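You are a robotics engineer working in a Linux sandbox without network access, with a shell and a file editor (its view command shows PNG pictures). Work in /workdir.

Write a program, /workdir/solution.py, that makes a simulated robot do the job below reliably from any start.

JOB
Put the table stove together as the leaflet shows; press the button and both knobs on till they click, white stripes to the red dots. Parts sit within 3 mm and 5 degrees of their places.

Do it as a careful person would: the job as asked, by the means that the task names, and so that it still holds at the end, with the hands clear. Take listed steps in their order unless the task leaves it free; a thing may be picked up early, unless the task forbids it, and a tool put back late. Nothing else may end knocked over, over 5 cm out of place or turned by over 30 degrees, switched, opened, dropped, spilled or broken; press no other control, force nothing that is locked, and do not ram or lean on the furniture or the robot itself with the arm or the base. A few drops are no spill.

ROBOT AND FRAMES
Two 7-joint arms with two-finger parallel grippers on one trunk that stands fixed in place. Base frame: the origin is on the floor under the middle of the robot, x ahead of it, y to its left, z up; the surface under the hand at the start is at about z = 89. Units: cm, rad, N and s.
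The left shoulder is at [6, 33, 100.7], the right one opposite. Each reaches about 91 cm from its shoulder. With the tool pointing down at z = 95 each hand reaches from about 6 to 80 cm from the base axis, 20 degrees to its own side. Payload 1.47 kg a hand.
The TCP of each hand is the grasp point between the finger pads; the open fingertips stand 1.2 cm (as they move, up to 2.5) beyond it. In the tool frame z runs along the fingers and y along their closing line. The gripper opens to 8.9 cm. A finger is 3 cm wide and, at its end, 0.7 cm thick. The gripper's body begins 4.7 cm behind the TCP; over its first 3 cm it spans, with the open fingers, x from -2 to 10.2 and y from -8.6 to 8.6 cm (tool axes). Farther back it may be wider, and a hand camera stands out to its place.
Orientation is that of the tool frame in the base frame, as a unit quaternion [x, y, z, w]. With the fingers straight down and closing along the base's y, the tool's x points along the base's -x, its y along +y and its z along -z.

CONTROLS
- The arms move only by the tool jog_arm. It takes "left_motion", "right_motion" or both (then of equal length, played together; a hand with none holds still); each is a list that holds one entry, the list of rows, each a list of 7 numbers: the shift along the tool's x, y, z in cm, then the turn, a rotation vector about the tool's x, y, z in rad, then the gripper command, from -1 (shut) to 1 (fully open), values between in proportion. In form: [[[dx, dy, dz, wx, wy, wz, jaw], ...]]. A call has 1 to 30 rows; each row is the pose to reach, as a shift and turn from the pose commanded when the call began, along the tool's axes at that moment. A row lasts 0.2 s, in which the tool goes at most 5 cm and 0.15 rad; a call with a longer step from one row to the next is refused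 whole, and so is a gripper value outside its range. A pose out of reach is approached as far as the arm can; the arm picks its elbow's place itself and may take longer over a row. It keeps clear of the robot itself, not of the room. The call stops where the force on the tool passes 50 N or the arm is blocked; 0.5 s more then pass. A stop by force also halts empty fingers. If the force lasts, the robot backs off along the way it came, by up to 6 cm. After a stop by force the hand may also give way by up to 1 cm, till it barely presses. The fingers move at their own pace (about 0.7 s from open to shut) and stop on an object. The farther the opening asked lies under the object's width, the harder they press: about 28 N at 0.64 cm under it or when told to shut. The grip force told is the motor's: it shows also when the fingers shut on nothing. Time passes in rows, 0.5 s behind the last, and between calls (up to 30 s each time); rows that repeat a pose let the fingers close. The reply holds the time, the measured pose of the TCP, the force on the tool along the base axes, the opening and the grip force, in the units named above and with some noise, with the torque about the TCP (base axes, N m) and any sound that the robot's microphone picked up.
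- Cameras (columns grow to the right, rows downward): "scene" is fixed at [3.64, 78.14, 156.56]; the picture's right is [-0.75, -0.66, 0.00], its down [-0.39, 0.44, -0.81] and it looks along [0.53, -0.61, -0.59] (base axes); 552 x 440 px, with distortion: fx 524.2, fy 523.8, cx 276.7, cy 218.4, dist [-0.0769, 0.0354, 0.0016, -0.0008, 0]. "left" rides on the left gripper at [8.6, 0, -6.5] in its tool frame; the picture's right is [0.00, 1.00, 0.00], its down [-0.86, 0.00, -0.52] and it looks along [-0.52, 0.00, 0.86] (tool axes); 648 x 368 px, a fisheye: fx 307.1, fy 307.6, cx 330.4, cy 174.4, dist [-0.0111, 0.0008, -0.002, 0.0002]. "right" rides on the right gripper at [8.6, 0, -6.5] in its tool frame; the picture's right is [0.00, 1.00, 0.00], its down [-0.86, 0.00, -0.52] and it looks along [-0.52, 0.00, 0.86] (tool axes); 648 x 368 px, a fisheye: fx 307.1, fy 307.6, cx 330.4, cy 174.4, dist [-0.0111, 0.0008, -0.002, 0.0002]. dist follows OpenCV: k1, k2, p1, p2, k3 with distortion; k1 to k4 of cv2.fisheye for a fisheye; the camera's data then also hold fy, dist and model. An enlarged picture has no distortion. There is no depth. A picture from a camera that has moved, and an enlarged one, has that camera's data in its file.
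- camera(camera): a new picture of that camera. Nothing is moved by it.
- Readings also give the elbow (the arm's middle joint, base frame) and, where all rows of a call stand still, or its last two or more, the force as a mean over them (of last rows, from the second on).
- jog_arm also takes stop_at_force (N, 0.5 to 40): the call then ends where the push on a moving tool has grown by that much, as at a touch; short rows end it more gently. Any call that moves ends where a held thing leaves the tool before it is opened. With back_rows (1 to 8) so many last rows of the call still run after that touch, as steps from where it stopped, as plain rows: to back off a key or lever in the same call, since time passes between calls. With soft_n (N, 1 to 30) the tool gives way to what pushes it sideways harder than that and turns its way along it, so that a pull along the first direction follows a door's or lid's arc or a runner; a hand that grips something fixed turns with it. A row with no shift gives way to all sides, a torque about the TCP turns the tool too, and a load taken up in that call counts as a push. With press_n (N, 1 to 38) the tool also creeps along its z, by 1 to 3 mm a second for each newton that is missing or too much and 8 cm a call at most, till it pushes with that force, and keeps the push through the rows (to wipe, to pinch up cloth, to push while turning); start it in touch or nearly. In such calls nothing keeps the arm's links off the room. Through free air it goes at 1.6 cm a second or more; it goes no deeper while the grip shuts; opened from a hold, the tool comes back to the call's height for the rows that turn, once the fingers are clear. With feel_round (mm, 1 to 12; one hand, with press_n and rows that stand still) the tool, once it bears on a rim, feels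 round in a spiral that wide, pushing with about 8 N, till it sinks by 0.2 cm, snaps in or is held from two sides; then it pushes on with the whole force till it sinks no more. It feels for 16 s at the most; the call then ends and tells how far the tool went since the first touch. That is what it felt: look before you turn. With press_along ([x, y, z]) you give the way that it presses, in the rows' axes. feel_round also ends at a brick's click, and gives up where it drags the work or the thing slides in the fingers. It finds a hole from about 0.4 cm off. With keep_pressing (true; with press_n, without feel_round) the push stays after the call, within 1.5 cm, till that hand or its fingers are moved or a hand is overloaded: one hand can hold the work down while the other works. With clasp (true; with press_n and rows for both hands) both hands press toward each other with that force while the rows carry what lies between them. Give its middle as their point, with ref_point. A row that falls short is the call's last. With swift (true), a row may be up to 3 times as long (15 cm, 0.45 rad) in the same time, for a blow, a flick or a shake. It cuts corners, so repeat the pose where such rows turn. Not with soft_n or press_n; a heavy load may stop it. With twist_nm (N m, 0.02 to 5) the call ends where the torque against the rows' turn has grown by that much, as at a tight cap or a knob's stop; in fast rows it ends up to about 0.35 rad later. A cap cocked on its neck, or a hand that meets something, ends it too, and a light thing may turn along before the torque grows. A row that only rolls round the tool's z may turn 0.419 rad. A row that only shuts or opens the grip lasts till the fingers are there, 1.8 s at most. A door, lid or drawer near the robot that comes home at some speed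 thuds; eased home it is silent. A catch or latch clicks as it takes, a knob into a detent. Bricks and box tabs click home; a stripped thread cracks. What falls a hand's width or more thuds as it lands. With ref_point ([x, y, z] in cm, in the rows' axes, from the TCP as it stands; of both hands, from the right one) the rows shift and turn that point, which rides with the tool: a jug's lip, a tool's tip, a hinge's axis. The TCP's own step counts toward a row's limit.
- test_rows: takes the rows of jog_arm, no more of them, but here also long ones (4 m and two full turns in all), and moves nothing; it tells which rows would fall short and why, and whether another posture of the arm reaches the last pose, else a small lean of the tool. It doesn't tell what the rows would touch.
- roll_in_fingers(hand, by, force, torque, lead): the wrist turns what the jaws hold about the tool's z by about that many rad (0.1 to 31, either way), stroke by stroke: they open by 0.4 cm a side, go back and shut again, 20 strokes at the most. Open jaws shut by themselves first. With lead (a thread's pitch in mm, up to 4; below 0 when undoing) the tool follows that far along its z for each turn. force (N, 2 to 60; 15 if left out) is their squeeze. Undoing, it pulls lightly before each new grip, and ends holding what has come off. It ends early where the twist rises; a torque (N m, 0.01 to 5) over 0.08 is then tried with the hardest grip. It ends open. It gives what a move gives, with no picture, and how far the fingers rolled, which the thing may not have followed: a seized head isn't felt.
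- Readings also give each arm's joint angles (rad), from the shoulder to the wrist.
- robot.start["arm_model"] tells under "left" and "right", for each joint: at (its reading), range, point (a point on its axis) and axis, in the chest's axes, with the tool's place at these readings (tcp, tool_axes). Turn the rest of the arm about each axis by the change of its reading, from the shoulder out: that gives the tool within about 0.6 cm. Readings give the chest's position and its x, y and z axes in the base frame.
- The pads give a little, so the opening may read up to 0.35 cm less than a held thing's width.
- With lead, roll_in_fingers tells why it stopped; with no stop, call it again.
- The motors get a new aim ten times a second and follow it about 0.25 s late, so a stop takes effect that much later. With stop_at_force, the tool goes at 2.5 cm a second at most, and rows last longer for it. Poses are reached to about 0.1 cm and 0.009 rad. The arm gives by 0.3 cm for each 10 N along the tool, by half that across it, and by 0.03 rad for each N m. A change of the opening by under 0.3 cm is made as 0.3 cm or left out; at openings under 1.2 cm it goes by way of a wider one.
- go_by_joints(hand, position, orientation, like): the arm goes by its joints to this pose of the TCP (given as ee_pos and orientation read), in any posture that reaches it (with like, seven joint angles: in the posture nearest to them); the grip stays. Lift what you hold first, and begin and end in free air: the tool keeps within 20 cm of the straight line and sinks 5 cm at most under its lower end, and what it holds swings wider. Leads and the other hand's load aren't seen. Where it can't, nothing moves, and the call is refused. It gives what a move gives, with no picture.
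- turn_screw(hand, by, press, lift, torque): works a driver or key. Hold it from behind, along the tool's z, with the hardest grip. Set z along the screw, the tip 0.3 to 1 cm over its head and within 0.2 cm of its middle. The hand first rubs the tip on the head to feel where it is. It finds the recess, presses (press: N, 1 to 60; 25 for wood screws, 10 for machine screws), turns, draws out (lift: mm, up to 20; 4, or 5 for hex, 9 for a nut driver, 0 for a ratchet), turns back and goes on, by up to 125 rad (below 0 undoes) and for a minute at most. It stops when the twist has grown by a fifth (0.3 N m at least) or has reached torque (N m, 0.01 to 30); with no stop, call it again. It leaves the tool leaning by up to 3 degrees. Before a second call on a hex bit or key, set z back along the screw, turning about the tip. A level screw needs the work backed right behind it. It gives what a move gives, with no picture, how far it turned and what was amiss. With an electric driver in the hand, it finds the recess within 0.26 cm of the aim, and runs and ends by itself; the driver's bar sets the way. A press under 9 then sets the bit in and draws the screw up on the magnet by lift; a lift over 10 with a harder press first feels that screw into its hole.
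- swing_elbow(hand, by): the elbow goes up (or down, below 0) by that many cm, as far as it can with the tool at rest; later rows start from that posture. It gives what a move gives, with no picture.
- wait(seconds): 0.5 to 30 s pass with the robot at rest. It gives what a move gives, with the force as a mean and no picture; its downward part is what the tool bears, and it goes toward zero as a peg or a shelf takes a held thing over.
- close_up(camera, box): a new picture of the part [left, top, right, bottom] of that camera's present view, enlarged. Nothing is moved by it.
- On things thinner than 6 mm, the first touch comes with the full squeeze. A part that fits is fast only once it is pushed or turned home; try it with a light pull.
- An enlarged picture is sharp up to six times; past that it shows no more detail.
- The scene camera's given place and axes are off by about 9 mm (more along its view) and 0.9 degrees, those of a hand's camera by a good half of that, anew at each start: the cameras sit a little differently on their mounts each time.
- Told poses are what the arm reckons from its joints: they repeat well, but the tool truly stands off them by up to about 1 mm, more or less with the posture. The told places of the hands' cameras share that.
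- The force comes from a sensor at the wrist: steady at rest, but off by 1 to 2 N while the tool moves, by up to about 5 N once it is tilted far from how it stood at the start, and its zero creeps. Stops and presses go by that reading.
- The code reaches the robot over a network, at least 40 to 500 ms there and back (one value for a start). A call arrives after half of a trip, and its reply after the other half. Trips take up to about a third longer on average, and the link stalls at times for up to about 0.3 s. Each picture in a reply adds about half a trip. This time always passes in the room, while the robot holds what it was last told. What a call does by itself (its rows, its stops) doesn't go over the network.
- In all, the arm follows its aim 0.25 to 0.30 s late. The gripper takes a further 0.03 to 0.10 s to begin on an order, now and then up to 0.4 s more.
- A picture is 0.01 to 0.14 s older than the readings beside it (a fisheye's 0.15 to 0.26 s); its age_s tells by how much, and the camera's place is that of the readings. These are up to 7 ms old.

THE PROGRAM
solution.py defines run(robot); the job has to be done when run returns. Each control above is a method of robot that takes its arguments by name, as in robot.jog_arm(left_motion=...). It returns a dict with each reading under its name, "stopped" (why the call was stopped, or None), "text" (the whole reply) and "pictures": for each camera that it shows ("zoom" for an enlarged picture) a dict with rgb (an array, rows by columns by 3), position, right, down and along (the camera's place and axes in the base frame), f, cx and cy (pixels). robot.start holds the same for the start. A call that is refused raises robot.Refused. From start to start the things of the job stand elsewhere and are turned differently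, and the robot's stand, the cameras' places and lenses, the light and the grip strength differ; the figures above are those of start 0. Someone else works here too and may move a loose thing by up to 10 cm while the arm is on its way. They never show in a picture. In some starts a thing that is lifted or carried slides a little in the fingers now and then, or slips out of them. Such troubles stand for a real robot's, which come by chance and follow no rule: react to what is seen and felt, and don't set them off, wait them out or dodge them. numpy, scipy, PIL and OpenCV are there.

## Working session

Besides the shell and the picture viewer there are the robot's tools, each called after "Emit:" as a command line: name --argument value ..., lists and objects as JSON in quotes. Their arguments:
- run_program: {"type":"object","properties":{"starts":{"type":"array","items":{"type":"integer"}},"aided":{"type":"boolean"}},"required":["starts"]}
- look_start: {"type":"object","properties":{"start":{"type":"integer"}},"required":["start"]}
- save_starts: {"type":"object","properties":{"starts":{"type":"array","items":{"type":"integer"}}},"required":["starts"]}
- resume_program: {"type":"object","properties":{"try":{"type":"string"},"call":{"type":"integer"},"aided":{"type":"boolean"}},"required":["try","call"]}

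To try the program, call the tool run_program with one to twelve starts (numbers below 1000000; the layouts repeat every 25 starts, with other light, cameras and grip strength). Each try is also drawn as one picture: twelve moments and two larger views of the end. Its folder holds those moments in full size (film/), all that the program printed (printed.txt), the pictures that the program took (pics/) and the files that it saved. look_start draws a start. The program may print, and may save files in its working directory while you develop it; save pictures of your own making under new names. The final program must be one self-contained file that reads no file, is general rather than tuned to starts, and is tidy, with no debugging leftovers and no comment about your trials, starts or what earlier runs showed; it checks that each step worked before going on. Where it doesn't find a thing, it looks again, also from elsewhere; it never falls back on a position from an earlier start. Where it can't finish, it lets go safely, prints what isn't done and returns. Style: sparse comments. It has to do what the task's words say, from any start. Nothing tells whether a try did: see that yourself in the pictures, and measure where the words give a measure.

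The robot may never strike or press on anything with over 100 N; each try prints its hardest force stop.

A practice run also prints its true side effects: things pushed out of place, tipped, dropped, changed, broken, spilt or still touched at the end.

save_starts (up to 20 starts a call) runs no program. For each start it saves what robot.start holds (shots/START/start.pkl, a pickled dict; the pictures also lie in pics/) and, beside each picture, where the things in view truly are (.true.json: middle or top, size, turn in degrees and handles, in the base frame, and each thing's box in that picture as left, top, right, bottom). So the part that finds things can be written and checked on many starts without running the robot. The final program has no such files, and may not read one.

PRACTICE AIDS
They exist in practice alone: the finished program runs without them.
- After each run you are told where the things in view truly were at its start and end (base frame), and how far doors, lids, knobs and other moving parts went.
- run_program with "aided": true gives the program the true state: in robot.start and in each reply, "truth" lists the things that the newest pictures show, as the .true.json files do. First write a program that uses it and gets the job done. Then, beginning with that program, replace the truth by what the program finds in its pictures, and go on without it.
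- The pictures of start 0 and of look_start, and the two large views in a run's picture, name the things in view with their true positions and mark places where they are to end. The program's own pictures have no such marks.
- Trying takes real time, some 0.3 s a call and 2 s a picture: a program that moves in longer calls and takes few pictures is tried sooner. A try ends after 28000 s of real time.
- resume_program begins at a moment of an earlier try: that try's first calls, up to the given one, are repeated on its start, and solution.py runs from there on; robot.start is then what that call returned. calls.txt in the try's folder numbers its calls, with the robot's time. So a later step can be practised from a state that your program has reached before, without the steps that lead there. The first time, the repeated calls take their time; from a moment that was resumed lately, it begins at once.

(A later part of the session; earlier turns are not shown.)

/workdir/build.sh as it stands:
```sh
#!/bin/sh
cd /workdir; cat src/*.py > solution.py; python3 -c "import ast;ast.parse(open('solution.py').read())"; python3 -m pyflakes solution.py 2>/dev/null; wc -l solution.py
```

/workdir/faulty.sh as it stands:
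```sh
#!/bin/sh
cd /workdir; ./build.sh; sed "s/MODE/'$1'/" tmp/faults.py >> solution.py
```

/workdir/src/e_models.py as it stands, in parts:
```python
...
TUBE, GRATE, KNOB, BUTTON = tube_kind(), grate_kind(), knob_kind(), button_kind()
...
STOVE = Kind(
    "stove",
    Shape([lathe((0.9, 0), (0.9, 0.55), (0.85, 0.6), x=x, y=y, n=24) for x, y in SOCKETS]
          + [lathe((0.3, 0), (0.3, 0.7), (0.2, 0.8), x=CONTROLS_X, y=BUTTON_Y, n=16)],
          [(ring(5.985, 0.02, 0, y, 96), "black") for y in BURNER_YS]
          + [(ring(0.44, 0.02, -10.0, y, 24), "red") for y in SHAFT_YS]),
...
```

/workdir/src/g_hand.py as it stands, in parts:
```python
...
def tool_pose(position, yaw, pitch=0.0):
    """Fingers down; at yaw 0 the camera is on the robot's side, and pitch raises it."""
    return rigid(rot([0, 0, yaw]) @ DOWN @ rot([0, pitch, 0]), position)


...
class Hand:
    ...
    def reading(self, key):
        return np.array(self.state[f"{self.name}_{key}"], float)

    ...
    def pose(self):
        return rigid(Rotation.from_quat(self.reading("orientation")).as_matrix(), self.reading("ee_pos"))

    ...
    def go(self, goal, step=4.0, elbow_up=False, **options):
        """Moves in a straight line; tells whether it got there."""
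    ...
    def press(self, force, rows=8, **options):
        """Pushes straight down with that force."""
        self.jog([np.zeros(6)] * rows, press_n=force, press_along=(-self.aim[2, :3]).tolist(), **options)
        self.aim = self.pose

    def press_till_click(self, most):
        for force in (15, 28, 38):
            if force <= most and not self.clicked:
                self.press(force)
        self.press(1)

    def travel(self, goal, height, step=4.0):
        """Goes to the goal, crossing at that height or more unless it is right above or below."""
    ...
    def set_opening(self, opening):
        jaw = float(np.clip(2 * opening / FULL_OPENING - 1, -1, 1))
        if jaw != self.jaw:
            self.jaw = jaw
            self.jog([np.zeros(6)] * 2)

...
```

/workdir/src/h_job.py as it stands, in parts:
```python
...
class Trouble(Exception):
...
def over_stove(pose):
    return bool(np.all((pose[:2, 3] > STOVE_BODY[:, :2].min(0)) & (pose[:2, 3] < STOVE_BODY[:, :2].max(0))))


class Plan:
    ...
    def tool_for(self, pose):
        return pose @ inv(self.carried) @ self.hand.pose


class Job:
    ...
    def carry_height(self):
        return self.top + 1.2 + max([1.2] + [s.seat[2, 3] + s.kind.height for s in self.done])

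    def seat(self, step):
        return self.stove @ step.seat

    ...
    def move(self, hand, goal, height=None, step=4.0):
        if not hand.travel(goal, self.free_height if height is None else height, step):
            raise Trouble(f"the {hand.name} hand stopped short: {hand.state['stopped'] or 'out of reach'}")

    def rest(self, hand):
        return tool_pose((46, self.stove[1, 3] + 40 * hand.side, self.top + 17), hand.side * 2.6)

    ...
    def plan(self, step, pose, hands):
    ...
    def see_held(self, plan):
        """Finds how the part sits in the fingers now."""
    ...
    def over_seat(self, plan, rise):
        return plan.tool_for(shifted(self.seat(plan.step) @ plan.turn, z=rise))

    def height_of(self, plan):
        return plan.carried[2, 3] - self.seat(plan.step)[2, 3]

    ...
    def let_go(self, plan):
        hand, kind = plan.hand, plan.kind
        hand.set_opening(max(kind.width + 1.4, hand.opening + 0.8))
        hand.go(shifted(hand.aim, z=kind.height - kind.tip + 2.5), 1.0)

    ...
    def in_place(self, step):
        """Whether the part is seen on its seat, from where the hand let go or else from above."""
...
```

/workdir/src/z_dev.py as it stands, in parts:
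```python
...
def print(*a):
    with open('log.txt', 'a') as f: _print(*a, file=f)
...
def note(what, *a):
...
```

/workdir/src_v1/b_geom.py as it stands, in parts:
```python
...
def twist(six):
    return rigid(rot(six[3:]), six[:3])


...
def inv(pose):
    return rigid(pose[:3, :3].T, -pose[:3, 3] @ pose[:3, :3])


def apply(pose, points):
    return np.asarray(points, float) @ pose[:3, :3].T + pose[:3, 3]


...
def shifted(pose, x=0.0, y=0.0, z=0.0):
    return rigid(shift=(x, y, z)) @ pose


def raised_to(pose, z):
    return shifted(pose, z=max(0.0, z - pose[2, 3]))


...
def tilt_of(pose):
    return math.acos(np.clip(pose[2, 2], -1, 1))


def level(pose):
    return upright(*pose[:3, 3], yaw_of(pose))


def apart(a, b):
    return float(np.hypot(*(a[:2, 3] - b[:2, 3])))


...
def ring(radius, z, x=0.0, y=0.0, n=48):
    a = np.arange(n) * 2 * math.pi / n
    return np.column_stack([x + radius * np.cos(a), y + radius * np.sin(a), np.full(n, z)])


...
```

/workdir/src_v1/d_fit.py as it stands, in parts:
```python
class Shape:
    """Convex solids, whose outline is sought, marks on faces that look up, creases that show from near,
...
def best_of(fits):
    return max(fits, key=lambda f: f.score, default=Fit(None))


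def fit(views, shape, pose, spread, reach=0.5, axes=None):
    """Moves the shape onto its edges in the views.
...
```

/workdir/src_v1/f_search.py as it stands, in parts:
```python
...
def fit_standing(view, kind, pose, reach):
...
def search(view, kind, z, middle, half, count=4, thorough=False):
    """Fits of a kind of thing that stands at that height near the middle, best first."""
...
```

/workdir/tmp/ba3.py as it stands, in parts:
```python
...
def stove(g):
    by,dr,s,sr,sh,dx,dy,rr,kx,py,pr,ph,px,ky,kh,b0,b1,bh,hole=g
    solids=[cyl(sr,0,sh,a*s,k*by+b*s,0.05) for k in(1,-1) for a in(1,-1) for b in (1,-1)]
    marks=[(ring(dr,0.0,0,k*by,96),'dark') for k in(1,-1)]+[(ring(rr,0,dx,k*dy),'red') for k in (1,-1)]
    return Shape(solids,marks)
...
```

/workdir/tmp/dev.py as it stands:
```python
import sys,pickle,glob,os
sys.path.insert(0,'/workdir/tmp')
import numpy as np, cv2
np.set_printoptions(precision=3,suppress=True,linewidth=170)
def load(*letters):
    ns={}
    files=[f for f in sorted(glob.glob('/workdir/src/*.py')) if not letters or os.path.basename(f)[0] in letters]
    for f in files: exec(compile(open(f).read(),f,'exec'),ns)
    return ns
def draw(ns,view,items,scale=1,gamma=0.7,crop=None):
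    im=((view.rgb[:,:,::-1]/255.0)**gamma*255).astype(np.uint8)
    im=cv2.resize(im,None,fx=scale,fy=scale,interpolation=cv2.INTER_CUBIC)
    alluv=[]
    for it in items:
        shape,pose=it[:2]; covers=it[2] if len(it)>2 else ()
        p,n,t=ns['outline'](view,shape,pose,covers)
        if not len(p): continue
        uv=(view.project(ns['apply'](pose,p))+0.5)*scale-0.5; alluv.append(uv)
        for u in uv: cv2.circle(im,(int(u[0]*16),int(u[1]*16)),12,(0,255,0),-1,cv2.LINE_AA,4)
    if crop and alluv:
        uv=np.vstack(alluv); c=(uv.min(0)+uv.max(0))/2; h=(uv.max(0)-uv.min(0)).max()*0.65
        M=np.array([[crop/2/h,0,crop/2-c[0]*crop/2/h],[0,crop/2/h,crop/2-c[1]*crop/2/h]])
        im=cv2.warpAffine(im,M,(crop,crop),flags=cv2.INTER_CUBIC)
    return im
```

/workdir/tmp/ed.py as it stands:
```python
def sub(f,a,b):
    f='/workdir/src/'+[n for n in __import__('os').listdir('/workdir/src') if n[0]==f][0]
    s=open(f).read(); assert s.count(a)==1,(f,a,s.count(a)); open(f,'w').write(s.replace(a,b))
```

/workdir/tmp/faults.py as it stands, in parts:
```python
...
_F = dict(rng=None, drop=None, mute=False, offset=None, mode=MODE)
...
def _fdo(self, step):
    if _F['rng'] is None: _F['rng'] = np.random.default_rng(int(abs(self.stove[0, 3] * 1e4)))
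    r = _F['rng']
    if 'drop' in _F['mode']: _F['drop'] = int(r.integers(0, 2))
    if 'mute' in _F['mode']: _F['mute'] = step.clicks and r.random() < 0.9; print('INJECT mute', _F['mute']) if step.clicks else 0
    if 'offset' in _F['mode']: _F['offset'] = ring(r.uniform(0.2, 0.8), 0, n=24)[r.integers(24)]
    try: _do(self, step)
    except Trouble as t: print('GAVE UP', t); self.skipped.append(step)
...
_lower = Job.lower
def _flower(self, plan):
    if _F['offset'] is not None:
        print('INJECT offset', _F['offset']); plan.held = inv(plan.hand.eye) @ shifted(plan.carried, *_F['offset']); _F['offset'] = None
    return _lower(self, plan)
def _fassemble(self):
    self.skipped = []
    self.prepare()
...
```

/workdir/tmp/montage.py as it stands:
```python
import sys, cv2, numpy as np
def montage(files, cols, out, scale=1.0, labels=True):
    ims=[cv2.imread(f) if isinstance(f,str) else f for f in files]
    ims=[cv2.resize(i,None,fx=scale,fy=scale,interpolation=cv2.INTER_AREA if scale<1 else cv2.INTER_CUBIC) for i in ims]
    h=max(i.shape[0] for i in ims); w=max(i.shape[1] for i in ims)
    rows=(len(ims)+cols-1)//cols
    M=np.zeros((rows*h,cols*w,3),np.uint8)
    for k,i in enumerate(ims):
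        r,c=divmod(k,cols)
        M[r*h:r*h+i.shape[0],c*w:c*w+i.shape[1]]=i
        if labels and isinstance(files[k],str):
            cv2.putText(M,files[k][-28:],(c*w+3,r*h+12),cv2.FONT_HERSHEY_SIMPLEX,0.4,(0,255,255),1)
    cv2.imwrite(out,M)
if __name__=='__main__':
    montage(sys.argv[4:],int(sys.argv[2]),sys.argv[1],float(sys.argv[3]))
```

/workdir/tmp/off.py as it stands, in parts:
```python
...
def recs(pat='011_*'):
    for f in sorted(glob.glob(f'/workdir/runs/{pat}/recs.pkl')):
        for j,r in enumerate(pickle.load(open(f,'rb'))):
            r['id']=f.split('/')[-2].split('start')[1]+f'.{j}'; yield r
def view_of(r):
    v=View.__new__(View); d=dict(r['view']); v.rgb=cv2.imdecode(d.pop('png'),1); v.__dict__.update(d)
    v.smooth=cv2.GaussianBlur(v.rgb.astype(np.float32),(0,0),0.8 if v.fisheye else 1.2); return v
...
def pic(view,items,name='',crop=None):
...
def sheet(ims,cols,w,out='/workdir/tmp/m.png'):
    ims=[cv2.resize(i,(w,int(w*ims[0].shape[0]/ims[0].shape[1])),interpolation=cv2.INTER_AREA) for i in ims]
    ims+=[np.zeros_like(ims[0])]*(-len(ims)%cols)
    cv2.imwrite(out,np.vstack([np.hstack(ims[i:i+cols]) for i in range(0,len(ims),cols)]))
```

```bash
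cd /workdir && grep -h -B6 ELBOW runs/01[2-8]*/log.txt | grep -E "STEP|ELBOW|gripped" | cut -c1-150 | head -20
cat > tmp/e2.py <<'E'
from ed import sub
sub('g','''        for force in (15, 28, 38):
            if force <= most and not self.clicked:
                self.press(force)
        self.press(1)
''','''        for force in (15, 28, 38):
            self.press(force)
            if self.clicked or force >= most:
                break
        self.press(1)

    def holds_fast(self):
        """Whether what the fingers hold stays down under a light pull."""
        low = self.pose[2, 3]
        self.go(shifted(self.aim, z=0.55), 0.08, stop_at_force=5)
        fast = self.pose[2, 3] < low + 0.2
        self.press(2)
        return fast
''')
sub('h','''        down = self.height_of(plan) < (0.5 if step.clicks else 0.3)
        if down and step.clicks:
            hand.press_till_click(plan.kind.push)
            note("pressed", step, plan)
        return down or hand.clicked
''','''        return self.height_of(plan) < (0.5 if step.clicks else 0.3)
''')
sub('h','"""Lowers the part into its seat and presses it home; tells whether it got there."""','"""Lowers the part into its seat; tells whether it got there."""')
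sub('h','''    def push_home(self, step):
''','''    def fasten(self, plan):
        """Presses a part on till it clicks and lets go; tells whether it is fast."""
        plan.hand.press_till_click(plan.kind.push)
        note("pressed", plan.step, plan)
        fast = plan.hand.holds_fast()
        note("pulled", plan.step, plan)
        self.let_go(plan)
        return fast or self.push_home(plan.step)

    def push_home(self, step):
''')
sub('h','''                self.let_go(plan)
                self.last_seen, plan.held, placed = self.seat(plan.step), None, plan.step is step
                if placed:
                    fast = step.clicks and (plan.hand.clicked or self.push_home(step))
                    seen = self.in_place(step)
''','''                self.last_seen, plan.held, placed = self.seat(plan.step), None, plan.step is step
                fast = plan.step.clicks and self.fasten(plan)
                if not plan.step.clicks:
                    self.let_go(plan)
                if placed:
                    seen = self.in_place(step)
''')
# carrying low
sub('h','''    def carry_height(self):
        return self.top + 1.2 + max([1.2] + [s.seat[2, 3] + s.kind.height for s in self.done])
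''','''    def carry_height(self, step, start):
        """As low as will clear what is on; from off the stove, the controls pass in front of the burners."""
        passed = [s for s in self.done if s.clicks or not step.clicks or over_stove(inv(self.stove) @ start)]
        return self.top + 1.2 + max([1.2] + [s.seat[2, 3] + s.kind.height for s in passed])
''')
sub('h','height = max(self.free_height, self.carry_height() + grip[2, 3])','height = max(self.free_height, self.carry_height(step, pose) + grip[2, 3])')
sub('h','''        hand = plan.hand
        height = self.carry_height() + hand.pose[2, 3] - plan.part[2, 3]
        self.move(hand, raised_to(hand.aim, height), step=2.5)
        self.see_held(plan)
        lifted = plan.tool_for(raised_to(level(plan.carried), self.carry_height()))
        goal = self.over_seat(plan, plan.step.entry + 1.2)
        if lifted[0, 3] > goal[0, 3] + 3:
            self.move(hand, shifted(lifted, x=goal[0, 3] - lifted[0, 3]), height, 2.5)
        self.move(hand, goal, lifted[2, 3], 2.5)
''','''        hand, height = plan.hand, self.carry_height(plan.step, plan.part)
        self.move(hand, raised_to(hand.aim, height + hand.pose[2, 3] - plan.part[2, 3]), step=2.5)
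        self.see_held(plan)
        lifted = plan.tool_for(raised_to(level(plan.carried), height))
        behind = (inv(self.seat(plan.step)) @ plan.carried)[0, 3]
        if behind > (0.5 if plan.step.clicks else 3):
            self.move(hand, shifted(lifted, *self.stove[:2, 0] * -behind), lifted[2, 3], 2.5)
        self.move(hand, self.over_seat(plan, plan.step.entry + 1.2), lifted[2, 3], 2.5)
''')
sub('h','self.move(hand, goal, self.carry_height() + plan.grip[2, 3], 2.5)','self.move(hand, goal, self.carry_height(plan.step, plan.carried) + plan.grip[2, 3], 2.5)')
sub('h','''            hand.travel(shifted(plan.tool_for(plan.part), z=2), self.carry_height() + plan.grip[2, 3] + 1, 2.5)
''','''            height = self.carry_height(plan.step, self.stove) + plan.grip[2, 3] + 1
            hand.travel(shifted(plan.tool_for(plan.part), z=2), height, 2.5)
''')
# perched and leaning parts
sub('h','''                # The leaflet, with its drawings of the parts, stands behind the stove.
                if over_stove(local) or (kind is not GRATE and local[0, 3] > 15):
''','''                # The table ends in front; the leaflet, with its drawings of the parts, stands behind.
                if over_stove(local) or local[0, 3] < -29 or (kind is not GRATE and local[0, 3] > 15):
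''')
sub('h','''            fits += [f for z in {0, step.seat[2, 3]} for f in search(view, step.kind, self.top + z, middle, (14, 20), 6)
                     if all(''','''            levels = self.top + np.unique([0, step.seat[2, 3], step.seat[2, 3] + step.entry])
            fits += [f for z in levels for f in search(view, step.kind, z, middle, (14, 20), 6)
                     if all(''')
sub('h','sum(apart(f.pose, p) < 2 for p in tried) < 2','sum(math.dist(f.pose[:3, 3], p[:3, 3]) < 2 for p in tried) < 2')
sub('h','tilt = 0.03 if kind is GRATE else 0','tilt = 0.03 * (tilt_of(found.pose) > 1e-4)')
sub('f','''def fit_standing(view, kind, pose, reach):
    spread = [0.6, 0.6, 0.2, 0, 0, 0.1 * bool(kind.period)]
    if kind in (GRATE, STOVE):
        spread[2:5] = 0.4, 0.02, 0.02
''','''def fit_standing(view, kind, pose, reach, tilt=0.0):
    spread = [0.6, 0.6, 0.2, 0, 0, 0.1 * bool(kind.period)]
    if tilt or kind in (GRATE, STOVE):
        spread[2:5] = 0.4, tilt or 0.02, tilt or 0.02
''')
sub('f','''        fits.append(found)
''','''        if thorough and found.score < 0.55:
            starts = [found.pose @ twist([0, 0, 0.2, *lean]) for lean in ring(0.18, 0, n=6)]
            leaning = best_of(fit_standing(view, kind, start, 0.5, tilt=0.15) for start in starts)
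            if leaning.score > 0.65:
                found = leaning
        fits.append(found)
''')
E
cd tmp && python3 e2.py && cd .. && python3 - <<'E'
s=open('/workdir/tmp/faults.py').read()
s=s.replace("_F['drop'] = int(r.integers(0, 2))","_F['drop'] = int(r.integers(0, 2)) if 'seat' not in _F['mode'] else None")
s=s.replace("""def _flower(self, plan):
""","""def _flower(self, plan):
    if _F.get('seat'):
        _F['seat'] = False; h = plan.hand; r = _F['rng']
        h.go(shifted(h.aim, *ring(r.uniform(0.4, 1.6), 0, n=24)[r.integers(24)])); h.set_opening(plan.kind.width + 0.7); h.set_opening(0)
        print('INJECT drop over seat'); raise Trouble('INJECTED')
""")
s=s.replace("    if 'offset' in","    _F['seat'] = 'seat' in _F['mode']\n    if 'offset' in")
open('/workdir/tmp/faults.py','w').write(s)
E
./faulty.sh "seat"
```

```text
STEP button on the left call 287 t 489.2
    ELBOW 292 [-6.69, -44.0, 125.3] [26.96, -33.01, 122.02]
STEP button on the left call 288 t 503.3
    ELBOW 292 [-4.29, -46.91, 124.89] [42.55, -26.9, 104.68]
STEP button on the left call 317 t 476.9
    ELBOW 324 [-6.4, -44.5, 125.21] [27.0, -33.05, 122.04]
1329 solution.py
```

Emit:
run_program --starts '[84,85]' --aided true

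```text
start 84: the program crashed; ended at 1316 s after 802 calls; force stops 1, the hardest at 63 N; side effects: gs knob1 is still touched; picture: runs/020_start84/film.png
truly, at the start (base frame, cm): table stove middle [62.4, 14.9, 92.6], turned -91.0 degrees; brass mixing tube middle [46.9, 54.4, 90.5], turned -94.0 degrees; large burner crown middle [54.3, 53.2, 90.9], turned -94.0 degrees; large burner lid middle [55.0, 44.1, 90.1], turned -66.0 degrees; stove grate middle [70.6, 45.1, 91.8], turned -17.0 degrees; brass mixing tube middle [43.0, -8.0, 90.1], turned -73.0 degrees; small burner crown middle [56.5, -15.2, 90.9], turned -49.0 degrees; small burner lid middle [54.5, -23.8, 90.1], turned -90.0 degrees; stove grate middle [68.5, -19.0, 92.0], turned -90.0 degrees; stove knob middle [46.2, 43.4, 90.6], turned -94.0 degrees; stove knob middle [47.0, -24.5, 90.6], turned -90.0 degrees; igniter button middle [47.0, -18.7, 90.1], turned -90.0 degrees; white stove parts tray middle [60.5, -19.0, 89.5], turned -90.0 degrees
truly, at the end (base frame, cm): table stove middle [62.4, 14.9, 92.6], turned -91.0 degrees; brass mixing tube middle [64.9, 29.6, 96.1], turned 56.0 degrees; large burner crown middle [64.8, 24.8, 96.5], turned -121.0 degrees; large burner lid middle [64.8, 24.7, 98.1], turned -81.0 degrees; stove grate middle [64.8, 24.7, 97.6], turned -1.0 degrees; small burner crown middle [64.6, 5.0, 96.5], turned -28.0 degrees; small burner lid middle [64.5, 5.0, 98.1], turned -74.0 degrees; stove grate middle [58.7, -8.2, 94.7], turned -92.0 degrees; stove knob middle [54.5, 16.8, 96.2], turned -88.0 degrees; stove knob middle [52.4, 20.4, 96.2], turned -91.0 degrees; igniter button middle [46.9, -18.8, 90.1], turned -90.0 degrees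; white stove parts tray middle [60.3, -19.2, 89.5], turned -90.0 degrees; grey stove parts tray middle [60.0, 48.0, 89.5], turned -94.0 degrees; table stove leaflet middle [91.7, 13.1, 102.3], turned -92.0 degrees
Traceback (most recent call last):
  File "solution.py", line 1327, in run
    try: _run(_Spy(robot))
         ~~~~^^^^^^^^^^^^^
  File "solution.py", line 1212, in run
    stage()
    ~~~~~^^
  File "solution.py", line 1376, in _fassemble
    self.do(self.todo[0])
    ~~~~~~~^^^^^^^^^^^^^^
  File "solution.py", line 1355, in _fdo
    try: _do(self, step)
         ~~~^^^^^^^^^^^^
  File "solution.py", line 1177, in do
    fast = plan.step.clicks and self.fasten(plan)
                                ~~~~~~~~~~~^^^^^^
  File "solution.py", line 1127, in fasten
    note("pressed", plan.step, plan)
    ~~~~^^^^^^^^^^^^^^^^^^^^^^^^^^^^
  File "solution.py", line 1281, in note
    print('', what, plan.carried[:3, 3] - job.seat(step)[:3, 3], 'F', hand.reading('contact_force'), 'w', hand.opening)
                    ^^^^^^^^^^^^
  File "solution.py", line 750, in carried
    return self.hand.eye @ self.held
           ~~~~~~~~~~~~~~^~~~~~~~~~~
ValueError: matmul: Input operand 1 does not have enough dimensions (has 0, gufunc core with signature (n?,k),(k,m?)->(n?,m?) requires 1)

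start 85: the program crashed; ended at 2158 s after 1261 calls; force stops 0; side effects: gs knob1 is still touched; picture: runs/020_start85/film.png
truly, at the start (base frame, cm): table stove middle [67.2, 8.1, 92.6], turned -93.0 degrees; brass mixing tube middle [51.0, 48.3, 90.5], turned -92.0 degrees; large burner crown middle [58.4, 47.3, 90.9], turned -92.0 degrees; large burner lid middle [64.9, 37.1, 90.1], turned 82.0 degrees; stove grate middle [81.3, 43.1, 91.8], turned 53.0 degrees; brass mixing tube middle [48.0, -11.4, 90.1], turned 60.0 degrees; small burner crown middle [62.6, -20.5, 90.9], turned -146.0 degrees; small burner lid middle [59.0, -32.8, 90.1], turned -85.0 degrees; stove grate middle [78.7, -27.9, 91.8], turned -45.0 degrees; stove knob middle [50.5, 37.3, 90.6], turned -92.0 degrees; stove knob middle [51.6, -34.2, 90.6], turned -85.0 degrees; igniter button middle [51.1, -28.4, 90.1], turned -85.0 degrees
truly, at the end (base frame, cm): table stove middle [67.2, 8.1, 92.6], turned -93.0 degrees; large burner crown middle [70.0, 17.8, 96.5], turned -141.0 degrees; large burner lid middle [70.0, 17.7, 98.1], turned 103.0 degrees; stove grate middle [70.1, 17.7, 97.6], turned -3.0 degrees; brass mixing tube middle [72.1, -0.2, 96.1], turned -57.0 degrees; small burner crown middle [68.9, -1.9, 96.5], turned 158.0 degrees; small burner lid middle [68.9, -1.8, 98.1], turned -12.0 degrees; stove grate middle [68.9, -1.9, 97.6], turned -93.0 degrees; stove knob middle [59.0, 17.9, 96.2], turned -103.0 degrees; stove knob middle [57.4, 14.0, 96.2], turned -93.0 degrees; igniter button middle [51.1, -28.4, 90.1], turned -85.0 degrees; grey stove parts tray middle [64.2, 42.2, 89.5], turned -92.0 degrees; table stove leaflet middle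 [100.1, 6.6, 102.3], turned -84.0 degrees; white stove parts tray middle [64.5, -27.5, 89.5], turned -85.0 degrees
Traceback (most recent call last):
  File "solution.py", line 1327, in run
    try: _run(_Spy(robot))
         ~~~~^^^^^^^^^^^^^
  File "solution.py", line 1212, in run
    stage()
    ~~~~~^^
  File "solution.py", line 1376, in _fassemble
    self.do(self.todo[0])
    ~~~~~~~^^^^^^^^^^^^^^
  File "solution.py", line 1355, in _fdo
    try: _do(self, step)
         ~~~^^^^^^^^^^^^
  File "solution.py", line 1177, in do
    fast = plan.step.clicks and self.fasten(plan)
                                ~~~~~~~~~~~^^^^^^
  File "solution.py", line 1127, in fasten
    note("pressed", plan.step, plan)
    ~~~~^^^^^^^^^^^^^^^^^^^^^^^^^^^^
  File "solution.py", line 1281, in note
    print('', what, plan.carried[:3, 3] - job.seat(step)[:3, 3], 'F', hand.reading('contact_force'), 'w', hand.opening)
                    ^^^^^^^^^^^^
  File "solution.py", line 750, in carried
    return self.hand.eye @ self.held
           ~~~~~~~~~~~~~~^~~~~~~~~~~
ValueError: matmul: Input operand 1 does not have enough dimensions (has 0, gufunc core with signature (n?,k),(k,m?)->(n?,m?) requires 1)
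```

```bash
cd /workdir && cat > tmp/brief.py <<'E'
import sys,re
for d in sys.argv[1:]:
    print('==',d); out=[]; seen=set()
    for l in open(d+'/log.txt'):
        l=l.strip(); w=l.split()
        if not w: continue
        if w[0]=='STEP': out.append('\n'+l[5:].split(' t ')[0]+':'); seen=set()
        elif w[0]=='survey': out.append('s')
        elif w[0]=='examine': out.append('e'+w[1])
        elif w[0]=='examined': out.append('E'+w[1]+(' tilt'+w[-1] if w[-1] not in '012' else ''))
        elif w[0]=='gripped': out.append('G(gap%s)'%w[-1])
        elif w[0] in('held','calib'): pass
        elif w[0]=='stove' and w[1][0].isdigit(): pass
        elif w[0] in('lowered','felt','pressed','pulled'): out.append(w[0][0].upper()+re.findall(r'\[([^\]]*)\]',l)[0].split()[2])
        elif w[0]=='check': out.append('C'+w[1])
        elif w[0]=='TROUBLE' or 'INJECTED' in l or 'went since' in l or "['TOUCH']" in l: pass
        elif re.match(r'(brass|large b|small b|stove [gk]|igniter)',l) and '[' in l:
            if l not in seen: out.append('<'+l[l.index('['):]+'>'); seen.add(l)
        else: out.append('{'+l[:110]+'}')
    s=' '.join(out)
    s=re.sub(r'(s ){3,}',lambda m:'s*%d '%(len(m.group(0))//2),s)
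    print('\n'.join(x[:1100] for x in s.split('\n')))
E
python3 tmp/brief.py runs/020_* | cut -c1-1100
```

```text
== runs/020_start84

tube on the left call 38: s e0.89 e0.9 E0.96 G(gap0.87) {INJECT drop over seat} <[66.0, 24.7, 97.3] -46.0 0> <[43.0, -8.0, 90.1] -73.0 0> s e0.94 e0.96 E0.86 G(gap6.74) L0.039 C0.84 
tube on the right call 95: s e0.76 e0.07 s e0.93 e0.95 E0.98 G(gap1.35) {INJECT drop over seat} <[64.8, 24.7, 96.1] -46.0 0> <[65.7, 4.7, 97.3] -77.0 0> s e0.88 e0.97 E0.99 G(gap5.79) L0.038 C0.91 
large crown on the left call 169: s e0.74 e0.75 E0.95 G(gap1.0) {INJECT drop over seat} <[64.6, 26.4, 97.5] -27.0 23> <[56.5, -15.2, 90.9] -49.0 0> s e0.78 e0.64 E0.91 G(gap2.68) L0.421 F0.247 C0.73 
small crown on the right call 229: s e0.8 e0.76 E0.94 G(gap1.72) {INJECT drop over seat} <[64.8, 24.6, 96.5] -120.0 0> <[64.6, 5.1, 96.5] -27.0 0> s e0.76 e0.88 E0.96 G(gap5.59) L0.048 C0.78 
large lid on the left call 286: s e0.79 e0.9 E0.88 G(gap1.27) {INJECT drop over seat} <[64.9, 24.8, 98.1] -80.0 0> <[54.5, -23.8, 90.1] -90.0 0> s e0.15 s e0.79 e0.76 E0.62 G(gap5.7) L-0.005 C0.8 
small lid on the right call 350: s e0.89 e0.9 E0.92 G(gap3.92) {INJECT drop over seat} <[64.8, 24.7, 98.1] -81.0 0> <[64.5, 5.2, 98.1] -73.0 0> s e0.82 e0.5 E0.77 G(gap5.97) L-0.004 C0.77 
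grate on the left call 410: s e0.95 e0.99 E0.98 G(gap6.98) {INJECT drop over seat} <[63.8, 23.7, 97.8] -1.0 1> <[68.5, -19.0, 92.0] -90.0 0> s e0.81 e0.93 E0.85 G(gap9.44) L-0.009 C0.84 
grate on the right call 471: s e1.0 e1.0 E1.0 G(gap9.58) {INJECT drop over seat} <[64.8, 24.7, 97.6] -1.0 0> <[65.5, 4.8, 98.2] -91.0 0> {501 jog_arm ['stopped in row 10 (right hand): the held thing left the tool; the commanded pose is now the meas} s*15 e0.23 s e0.24 s*12 {GAVE UP the grate on the right could not be put on} 
knob on the left call 600: s e0.81 e0.95 E0.93 G(gap3.29) {INJECT drop over seat} <[52.7, 18.7, 96.6] -89.0 17> <[46.9, -24.6, 90.6] -90.0 0> s e0.45 s e0.49 e0.32 s*7 e0.13 s e0.13 s s e0.91 e0.89 E0.98 G(gap2.18) L-0.021 s e0.76 e0.92 E0.94 G(gap2.8) {734 jog_arm ['stopped in row 2 (left hand): the force on the tool passed its limit at 63 N (the readings are f} L0.989 F0.958 L1.046 F1.046 L1.038 F1.028 {knob on the left: the part does not go in} <[53.6, 17.9, 96.2] -85.0 0> <[52.2, 20.4, 97.8] -90.0 0> s e0.38 s e0.75 e0.9 E0.94 G(gap2.94) L1.074 F0.094 {801 jog_arm ['heard: snap']} {Traceback (most recent call last):} {File "solution.py", line 1327, in run} {try: _run(_Spy(robot))} {~~~~^^^^^^^^^^^^^} {File "solution.py", line 1212, in run} {stage()} {~~~~~^^} {File "solution.py", line 1376, in _fassemble} {self.do(self.todo[0])} {~~~~~~~^^^^^^^^^^^^^^} {File "solution.py", line 1355, in _fdo} {try: _do(self, step)} {~~~^^^^^^^^^^^^} {File "solution.py", line 1177, in do} {fast = plan.step.clicks and self.fasten(plan)} {~~~~~~~~~~~^^^^^^} {File "solution.py", line 1127, in fasten}
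== runs/020_start85

tube on the left call 41: s e0.91 e0.96 E0.98 G(gap2.59) {INJECT drop over seat} <[69.5, 18.3, 97.3] -123.0 0> <[48.0, -11.4, 90.1] 60.0 0> s e0.9 e0.93 E0.98 G(gap6.62) L0.034 C0.81 
tube on the right call 95: s e0.79 e0.0 s e0.84 e0.9 E0.99 G(gap1.58) {INJECT drop over seat} <[70.0, 17.8, 96.1] -127.0 0> <[72.2, 2.2, 96.1] -51.0 77> s*13 e0.28 s e0.3 s s e0.28 s e0.22 s*13 {GAVE UP the tube on the right could not be put on} 
large crown on the left call 252: s e0.81 e0.79 E0.98 G(gap0.98) {INJECT drop over seat} <[69.5, 16.2, 97.5] 142.0 23> <[62.6, -20.5, 90.9] -146.0 0> s e0.78 e0.7 E0.93 G(gap3.21) L-0.002 C0.71 
small crown on the right call 316: s e0.74 e0.8 E0.93 G(gap0.84) {INJECT drop over seat} <[70.0, 17.8, 96.5] -141.0 0> <[68.0, -2.6, 97.1] 161.0 20> s*4 e0.29 s e0.37 s*7 e0.15 s*5 e0.29 s e0.31 s e0.04 s e0.41 s e0.16 s e0.39 s s e0.25 s e0.11 s e0.18 s e0.15 s e0.09 s e0.11 s s e0.35 s e0.15 s e0.16 s s e0.15 s e0.19 s e0.18 s e0.26 s e0.3 s e0.18 s s e0.13 s s e0.12 s e0.34 s {GAVE UP the small crown on the right could not be put on} 
large lid on the left call 628: s e0.85 e0.9 E0.89 G(gap1.61) {INJECT drop over seat} <[69.4, 15.4, 98.7] 143.0 0> <[59.0, -32.8, 90.1] -85.0 0> s e0.81 e0.86 E0.86 G(gap1.92) L0.019 C0.62 
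small lid on the right call 682: s e0.87 e0.9 E0.67 G(gap1.6) {INJECT drop over seat} <[70.0, 17.7, 98.1] 103.0 0> <[67.7, -2.5, 98.7] -12.0 18> s e0.0 s e0.0 s e0.0 s*3 e0.21 s e0.0 s s e0.0 s e0.0 s e0.0 s*5 e0.1 s*5 e0.0 s e0.0 s e0.0 s*3 e0.0 s e0.07 s e0.12 s e0.0 s s e0.1 s s e0.0 s s e0.1 s e0.09 s*3 e0.1 s e0.14 s e0.12 s e0.09 s e0.09 s e0.12 s s e0.81 e0.32 s e0.81 e0.81 E0.82 tilt18 G(gap5.88) L-0.012 C0.81 
grate on the left call 1027: s e0.99 e1.0 E0.83 G(gap2.74) {INJECT drop over seat} <[70.0, 19.2, 97.6] -3.0 0> <[78.7, -27.9, 91.8] -45.0 2> s e0.73 e0.9 E0.9 G(gap7.3) L0.087 C0.87 
grate on the right call 1095: s e0.99 e0.99 E0.99 G(gap15.67) {INJECT drop over seat} <[70.1, 17.7, 97.6] -3.0 0> <[68.0, -3.0, 97.6] -93.0 0> s e0.87 e0.9 E0.84 G(gap7.38) L-0.004 C0.87 
knob on the left call 1155: s e0.89 e0.94 E0.97 G(gap4.02) {INJECT drop over seat} <[58.1, 15.7, 96.6] -96.0 16> <[51.6, -34.2, 90.6] -85.0 0> s e0.37 s e0.43 s*8 e1.0 e0.93 E0.99 G(gap2.56) L1.511 F1.061 L1.092 F0.033 {Traceback (most recent call last):} {File "solution.py", line 1327, in run} {try: _run(_Spy(robot))} {~~~~^^^^^^^^^^^^^} {File "solution.py", line 1212, in run} {stage()} {~~~~~^^} {File "solution.py", line 1376, in _fassemble} {self.do(self.todo[0])} {~~~~~~~^^^^^^^^^^^^^^} {File "solution.py", line 1355, in _fdo} {try: _do(self, step)} {~~~^^^^^^^^^^^^} {File "solution.py", line 1177, in do} {fast = plan.step.clicks and self.fasten(plan)} {~~~~~~~~~~~^^^^^^} {File "solution.py", line 1127, in fasten} {note("pressed", plan.step, plan)} {~~~~^^^^^^^^^^^^^^^^^^^^^^^^^^^^} {File "solution.py", line 1281, in note} {print('', what, plan.carried[:3, 3] - job.seat(step)[:3, 3], 'F', hand.reading('contact_force'), 'w', hand.ope} {^^^^^^^^^^^^} {File "solution.py", line 750, in carried}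 {return self.hand.eye @ self.held} {~~~~~~~~~~~~~~^~~~~~~~~~~} {ValueError: matmul: Input 
```

```bash
cd /workdir && cat > tmp/e3.py <<'E'
from ed import sub
sub('h','''    def fasten(self, plan):
        """Presses a part on till it clicks and lets go; tells whether it is fast."""
        plan.hand.press_till_click(plan.kind.push)
        note("pressed", plan.step, plan)
        fast = plan.hand.holds_fast()
        note("pulled", plan.step, plan)
        self.let_go(plan)
        return fast or self.push_home(plan.step)

''','')
sub('h','''                self.last_seen, plan.held, placed = self.seat(plan.step), None, plan.step is step
                fast = plan.step.clicks and self.fasten(plan)
                if not plan.step.clicks:
                    self.let_go(plan)
                if placed:
''','''                fast = plan.step.clicks and plan.hand.press_on(plan.kind.push)
                note("pressed", plan.step, plan)
                self.let_go(plan)
                self.last_seen, plan.held, placed = self.seat(plan.step), None, plan.step is step
                if placed:
                    fast = fast or (step.clicks and self.push_home(step))
''')
sub('g','''    def holds_fast(self):
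        """Whether what the fingers hold stays down under a light pull."""
        low =''','''    def press_on(self, most):
        """Presses the held part home; tells whether it then stays down under a light pull."""
        self.press_till_click(most)
        low =''')
sub('g','''        self.press(2)
''','''        note("pull", round(self.pose[2, 3] - low, 2), self.reading("contact_force"))
        self.press(2)
''')
sub('g','''                if not self.go(leg, step, elbow_up=self.jaw > -1 and leg[2, 3] > height - 0.5):
''','''                loaded, sinks = self.jaw == -1, leg[2, 3] < self.aim[2, 3] - 0.3 and leg is goal
                guard = {"stop_at_force": 10} if loaded and sinks else {}
                if not self.go(leg, step, elbow_up=not loaded and leg[2, 3] > height - 0.5, **guard):
''')
sub('h','''        rest, back = self.rest(other), tool_pose((27, 33 * other.side, self.top + 27), other.side * 2.6)
''','''        rest = self.rest(other)
        back = tool_pose((28, np.clip(rest[1, 3], -33, 33), self.top + 27), other.side * 2.6)
''')
E
cd tmp && python3 e3.py && cat > ev_knob.py <<'E'
from off import *
R=[r for p in ('014_*','015_*','018_*') for r in recs(p) if r['what']=='held' and r['kind']=='knob']
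def rect(a,b,z): return np.array([(-a,-b,z),(a,-b,z),(a,b,z),(-a,b,z)])
S=KNOB.shape
V={'base':S,'ridge':Shape(S.solids,S.marks,[rect(1.46,0.46,2.4)]),
   'disc':Shape(S.solids,S.marks,[ring(1.6,1.1)]),'both':Shape(S.solids,S.marks,[rect(1.46,0.46,2.4),ring(1.6,1.1),ring(1.7,1.0)]),
   'disc2':Shape(S.solids,S.marks,[ring(1.6,1.1),ring(1.7,1.0)])}
SL=Job.SLIDES
for n,sh in V.items():
    E=[];sc=[];ims=[]
    for r in R:
        v=view_of(r); pose,axes=r['pose'],r['axes']
        t=min([t for t in r['truth'] if 'knob' in t['name']],key=lambda t:np.linalg.norm(np.array(t['centre'])-pose[:3,3]))
        if np.linalg.norm(np.array(t['centre'])-apply(pose,S.middle))>1: continue
        f=fit([v],sh,pose,[0.1,0.1,0.03,0.01,0.02,0.02],0.15,axes); t0=f.score; f.score+=0.08
        g=best_of([fit([v],sh,s@inv(axes)@pose,[0.3,0.1,0.3,0.01,0.1,0.02],0.35,s) for s in [axes@twist([x,0,z,0,p,0]) for x,z,p in SL]])
        E.append(np.concatenate([(np.array(t['centre'])-apply(q.pose,S.middle))@axes[:3,:3] for q in (f,g)])); sc.append((t0,g.score))
        if len(ims)<6 and len(E)%6==1: ims.append(pic(v,[(sh,g.pose)],r['id']))
    E=np.array(E); print(n,len(E),'rms tight',np.sqrt((E[:,:3]**2).mean(0)).round(2),'free',np.sqrt((E[:,3:]**2).mean(0)).round(2),'max free',abs(E[:,3:]).max(0).round(2),np.mean(sc,0).round(2))
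    if n=='both': sheet(ims,3,420)
E
python3 ev_knob.py
```

```text
base 45 rms tight [0.08 0.05 0.08] free [0.07 0.05 0.06] max free [0.2  0.16 0.25] [0.82 0.85]
ridge 45 rms tight [0.07 0.06 0.08] free [0.08 0.06 0.08] max free [0.27 0.16 0.31] [0.8  0.82]
disc 45 rms tight [0.08 0.05 0.08] free [0.07 0.05 0.09] max free [0.2  0.16 0.39] [0.76 0.78]
both 45 rms tight [0.06 0.06 0.08] free [0.08 0.06 0.08] max free [0.25 0.16 0.3 ] [0.69 0.7 ]
disc2 45 rms tight [0.07 0.05 0.08] free [0.12 0.05 0.18] max free [0.42 0.16 0.66] [0.64 0.66]
```

View /workdir/tmp/m.png

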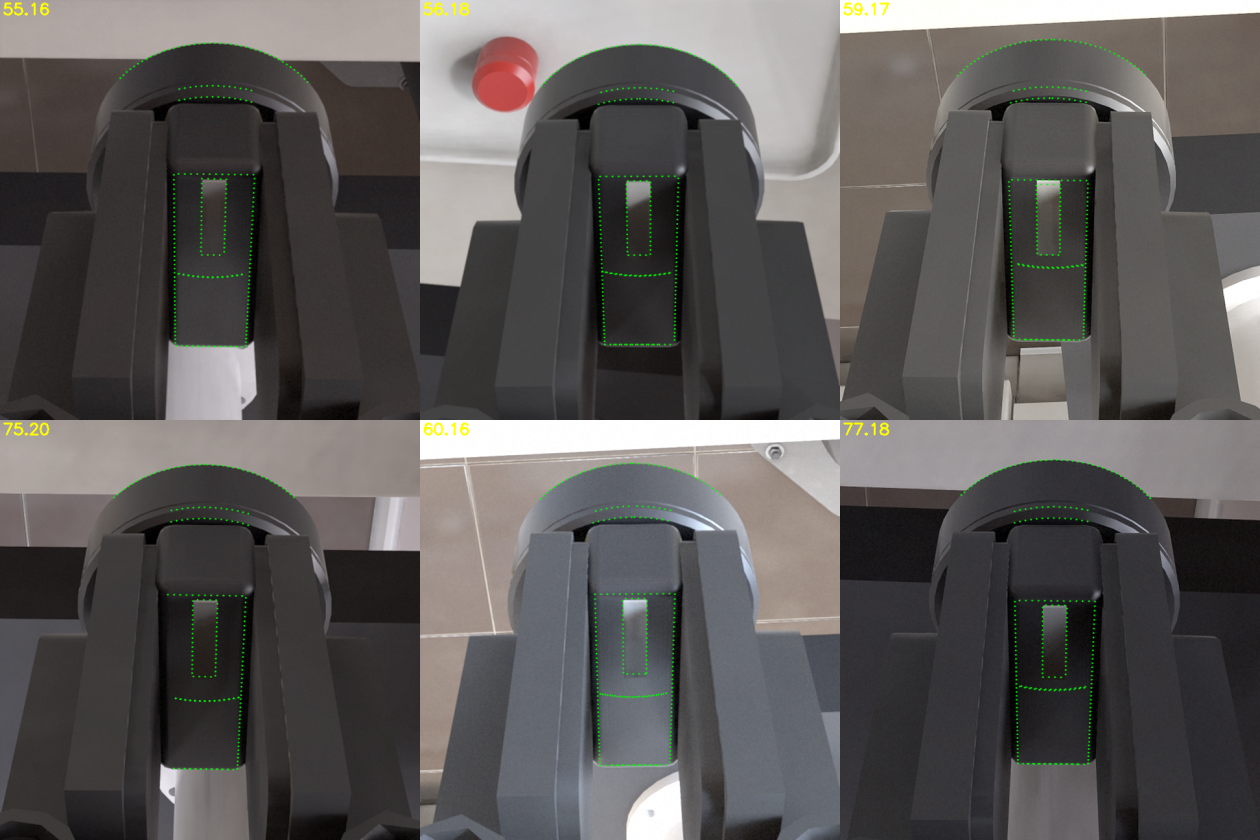

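```bash
cd /workdir && ./build.sh
```

```text
1326 solution.py
```

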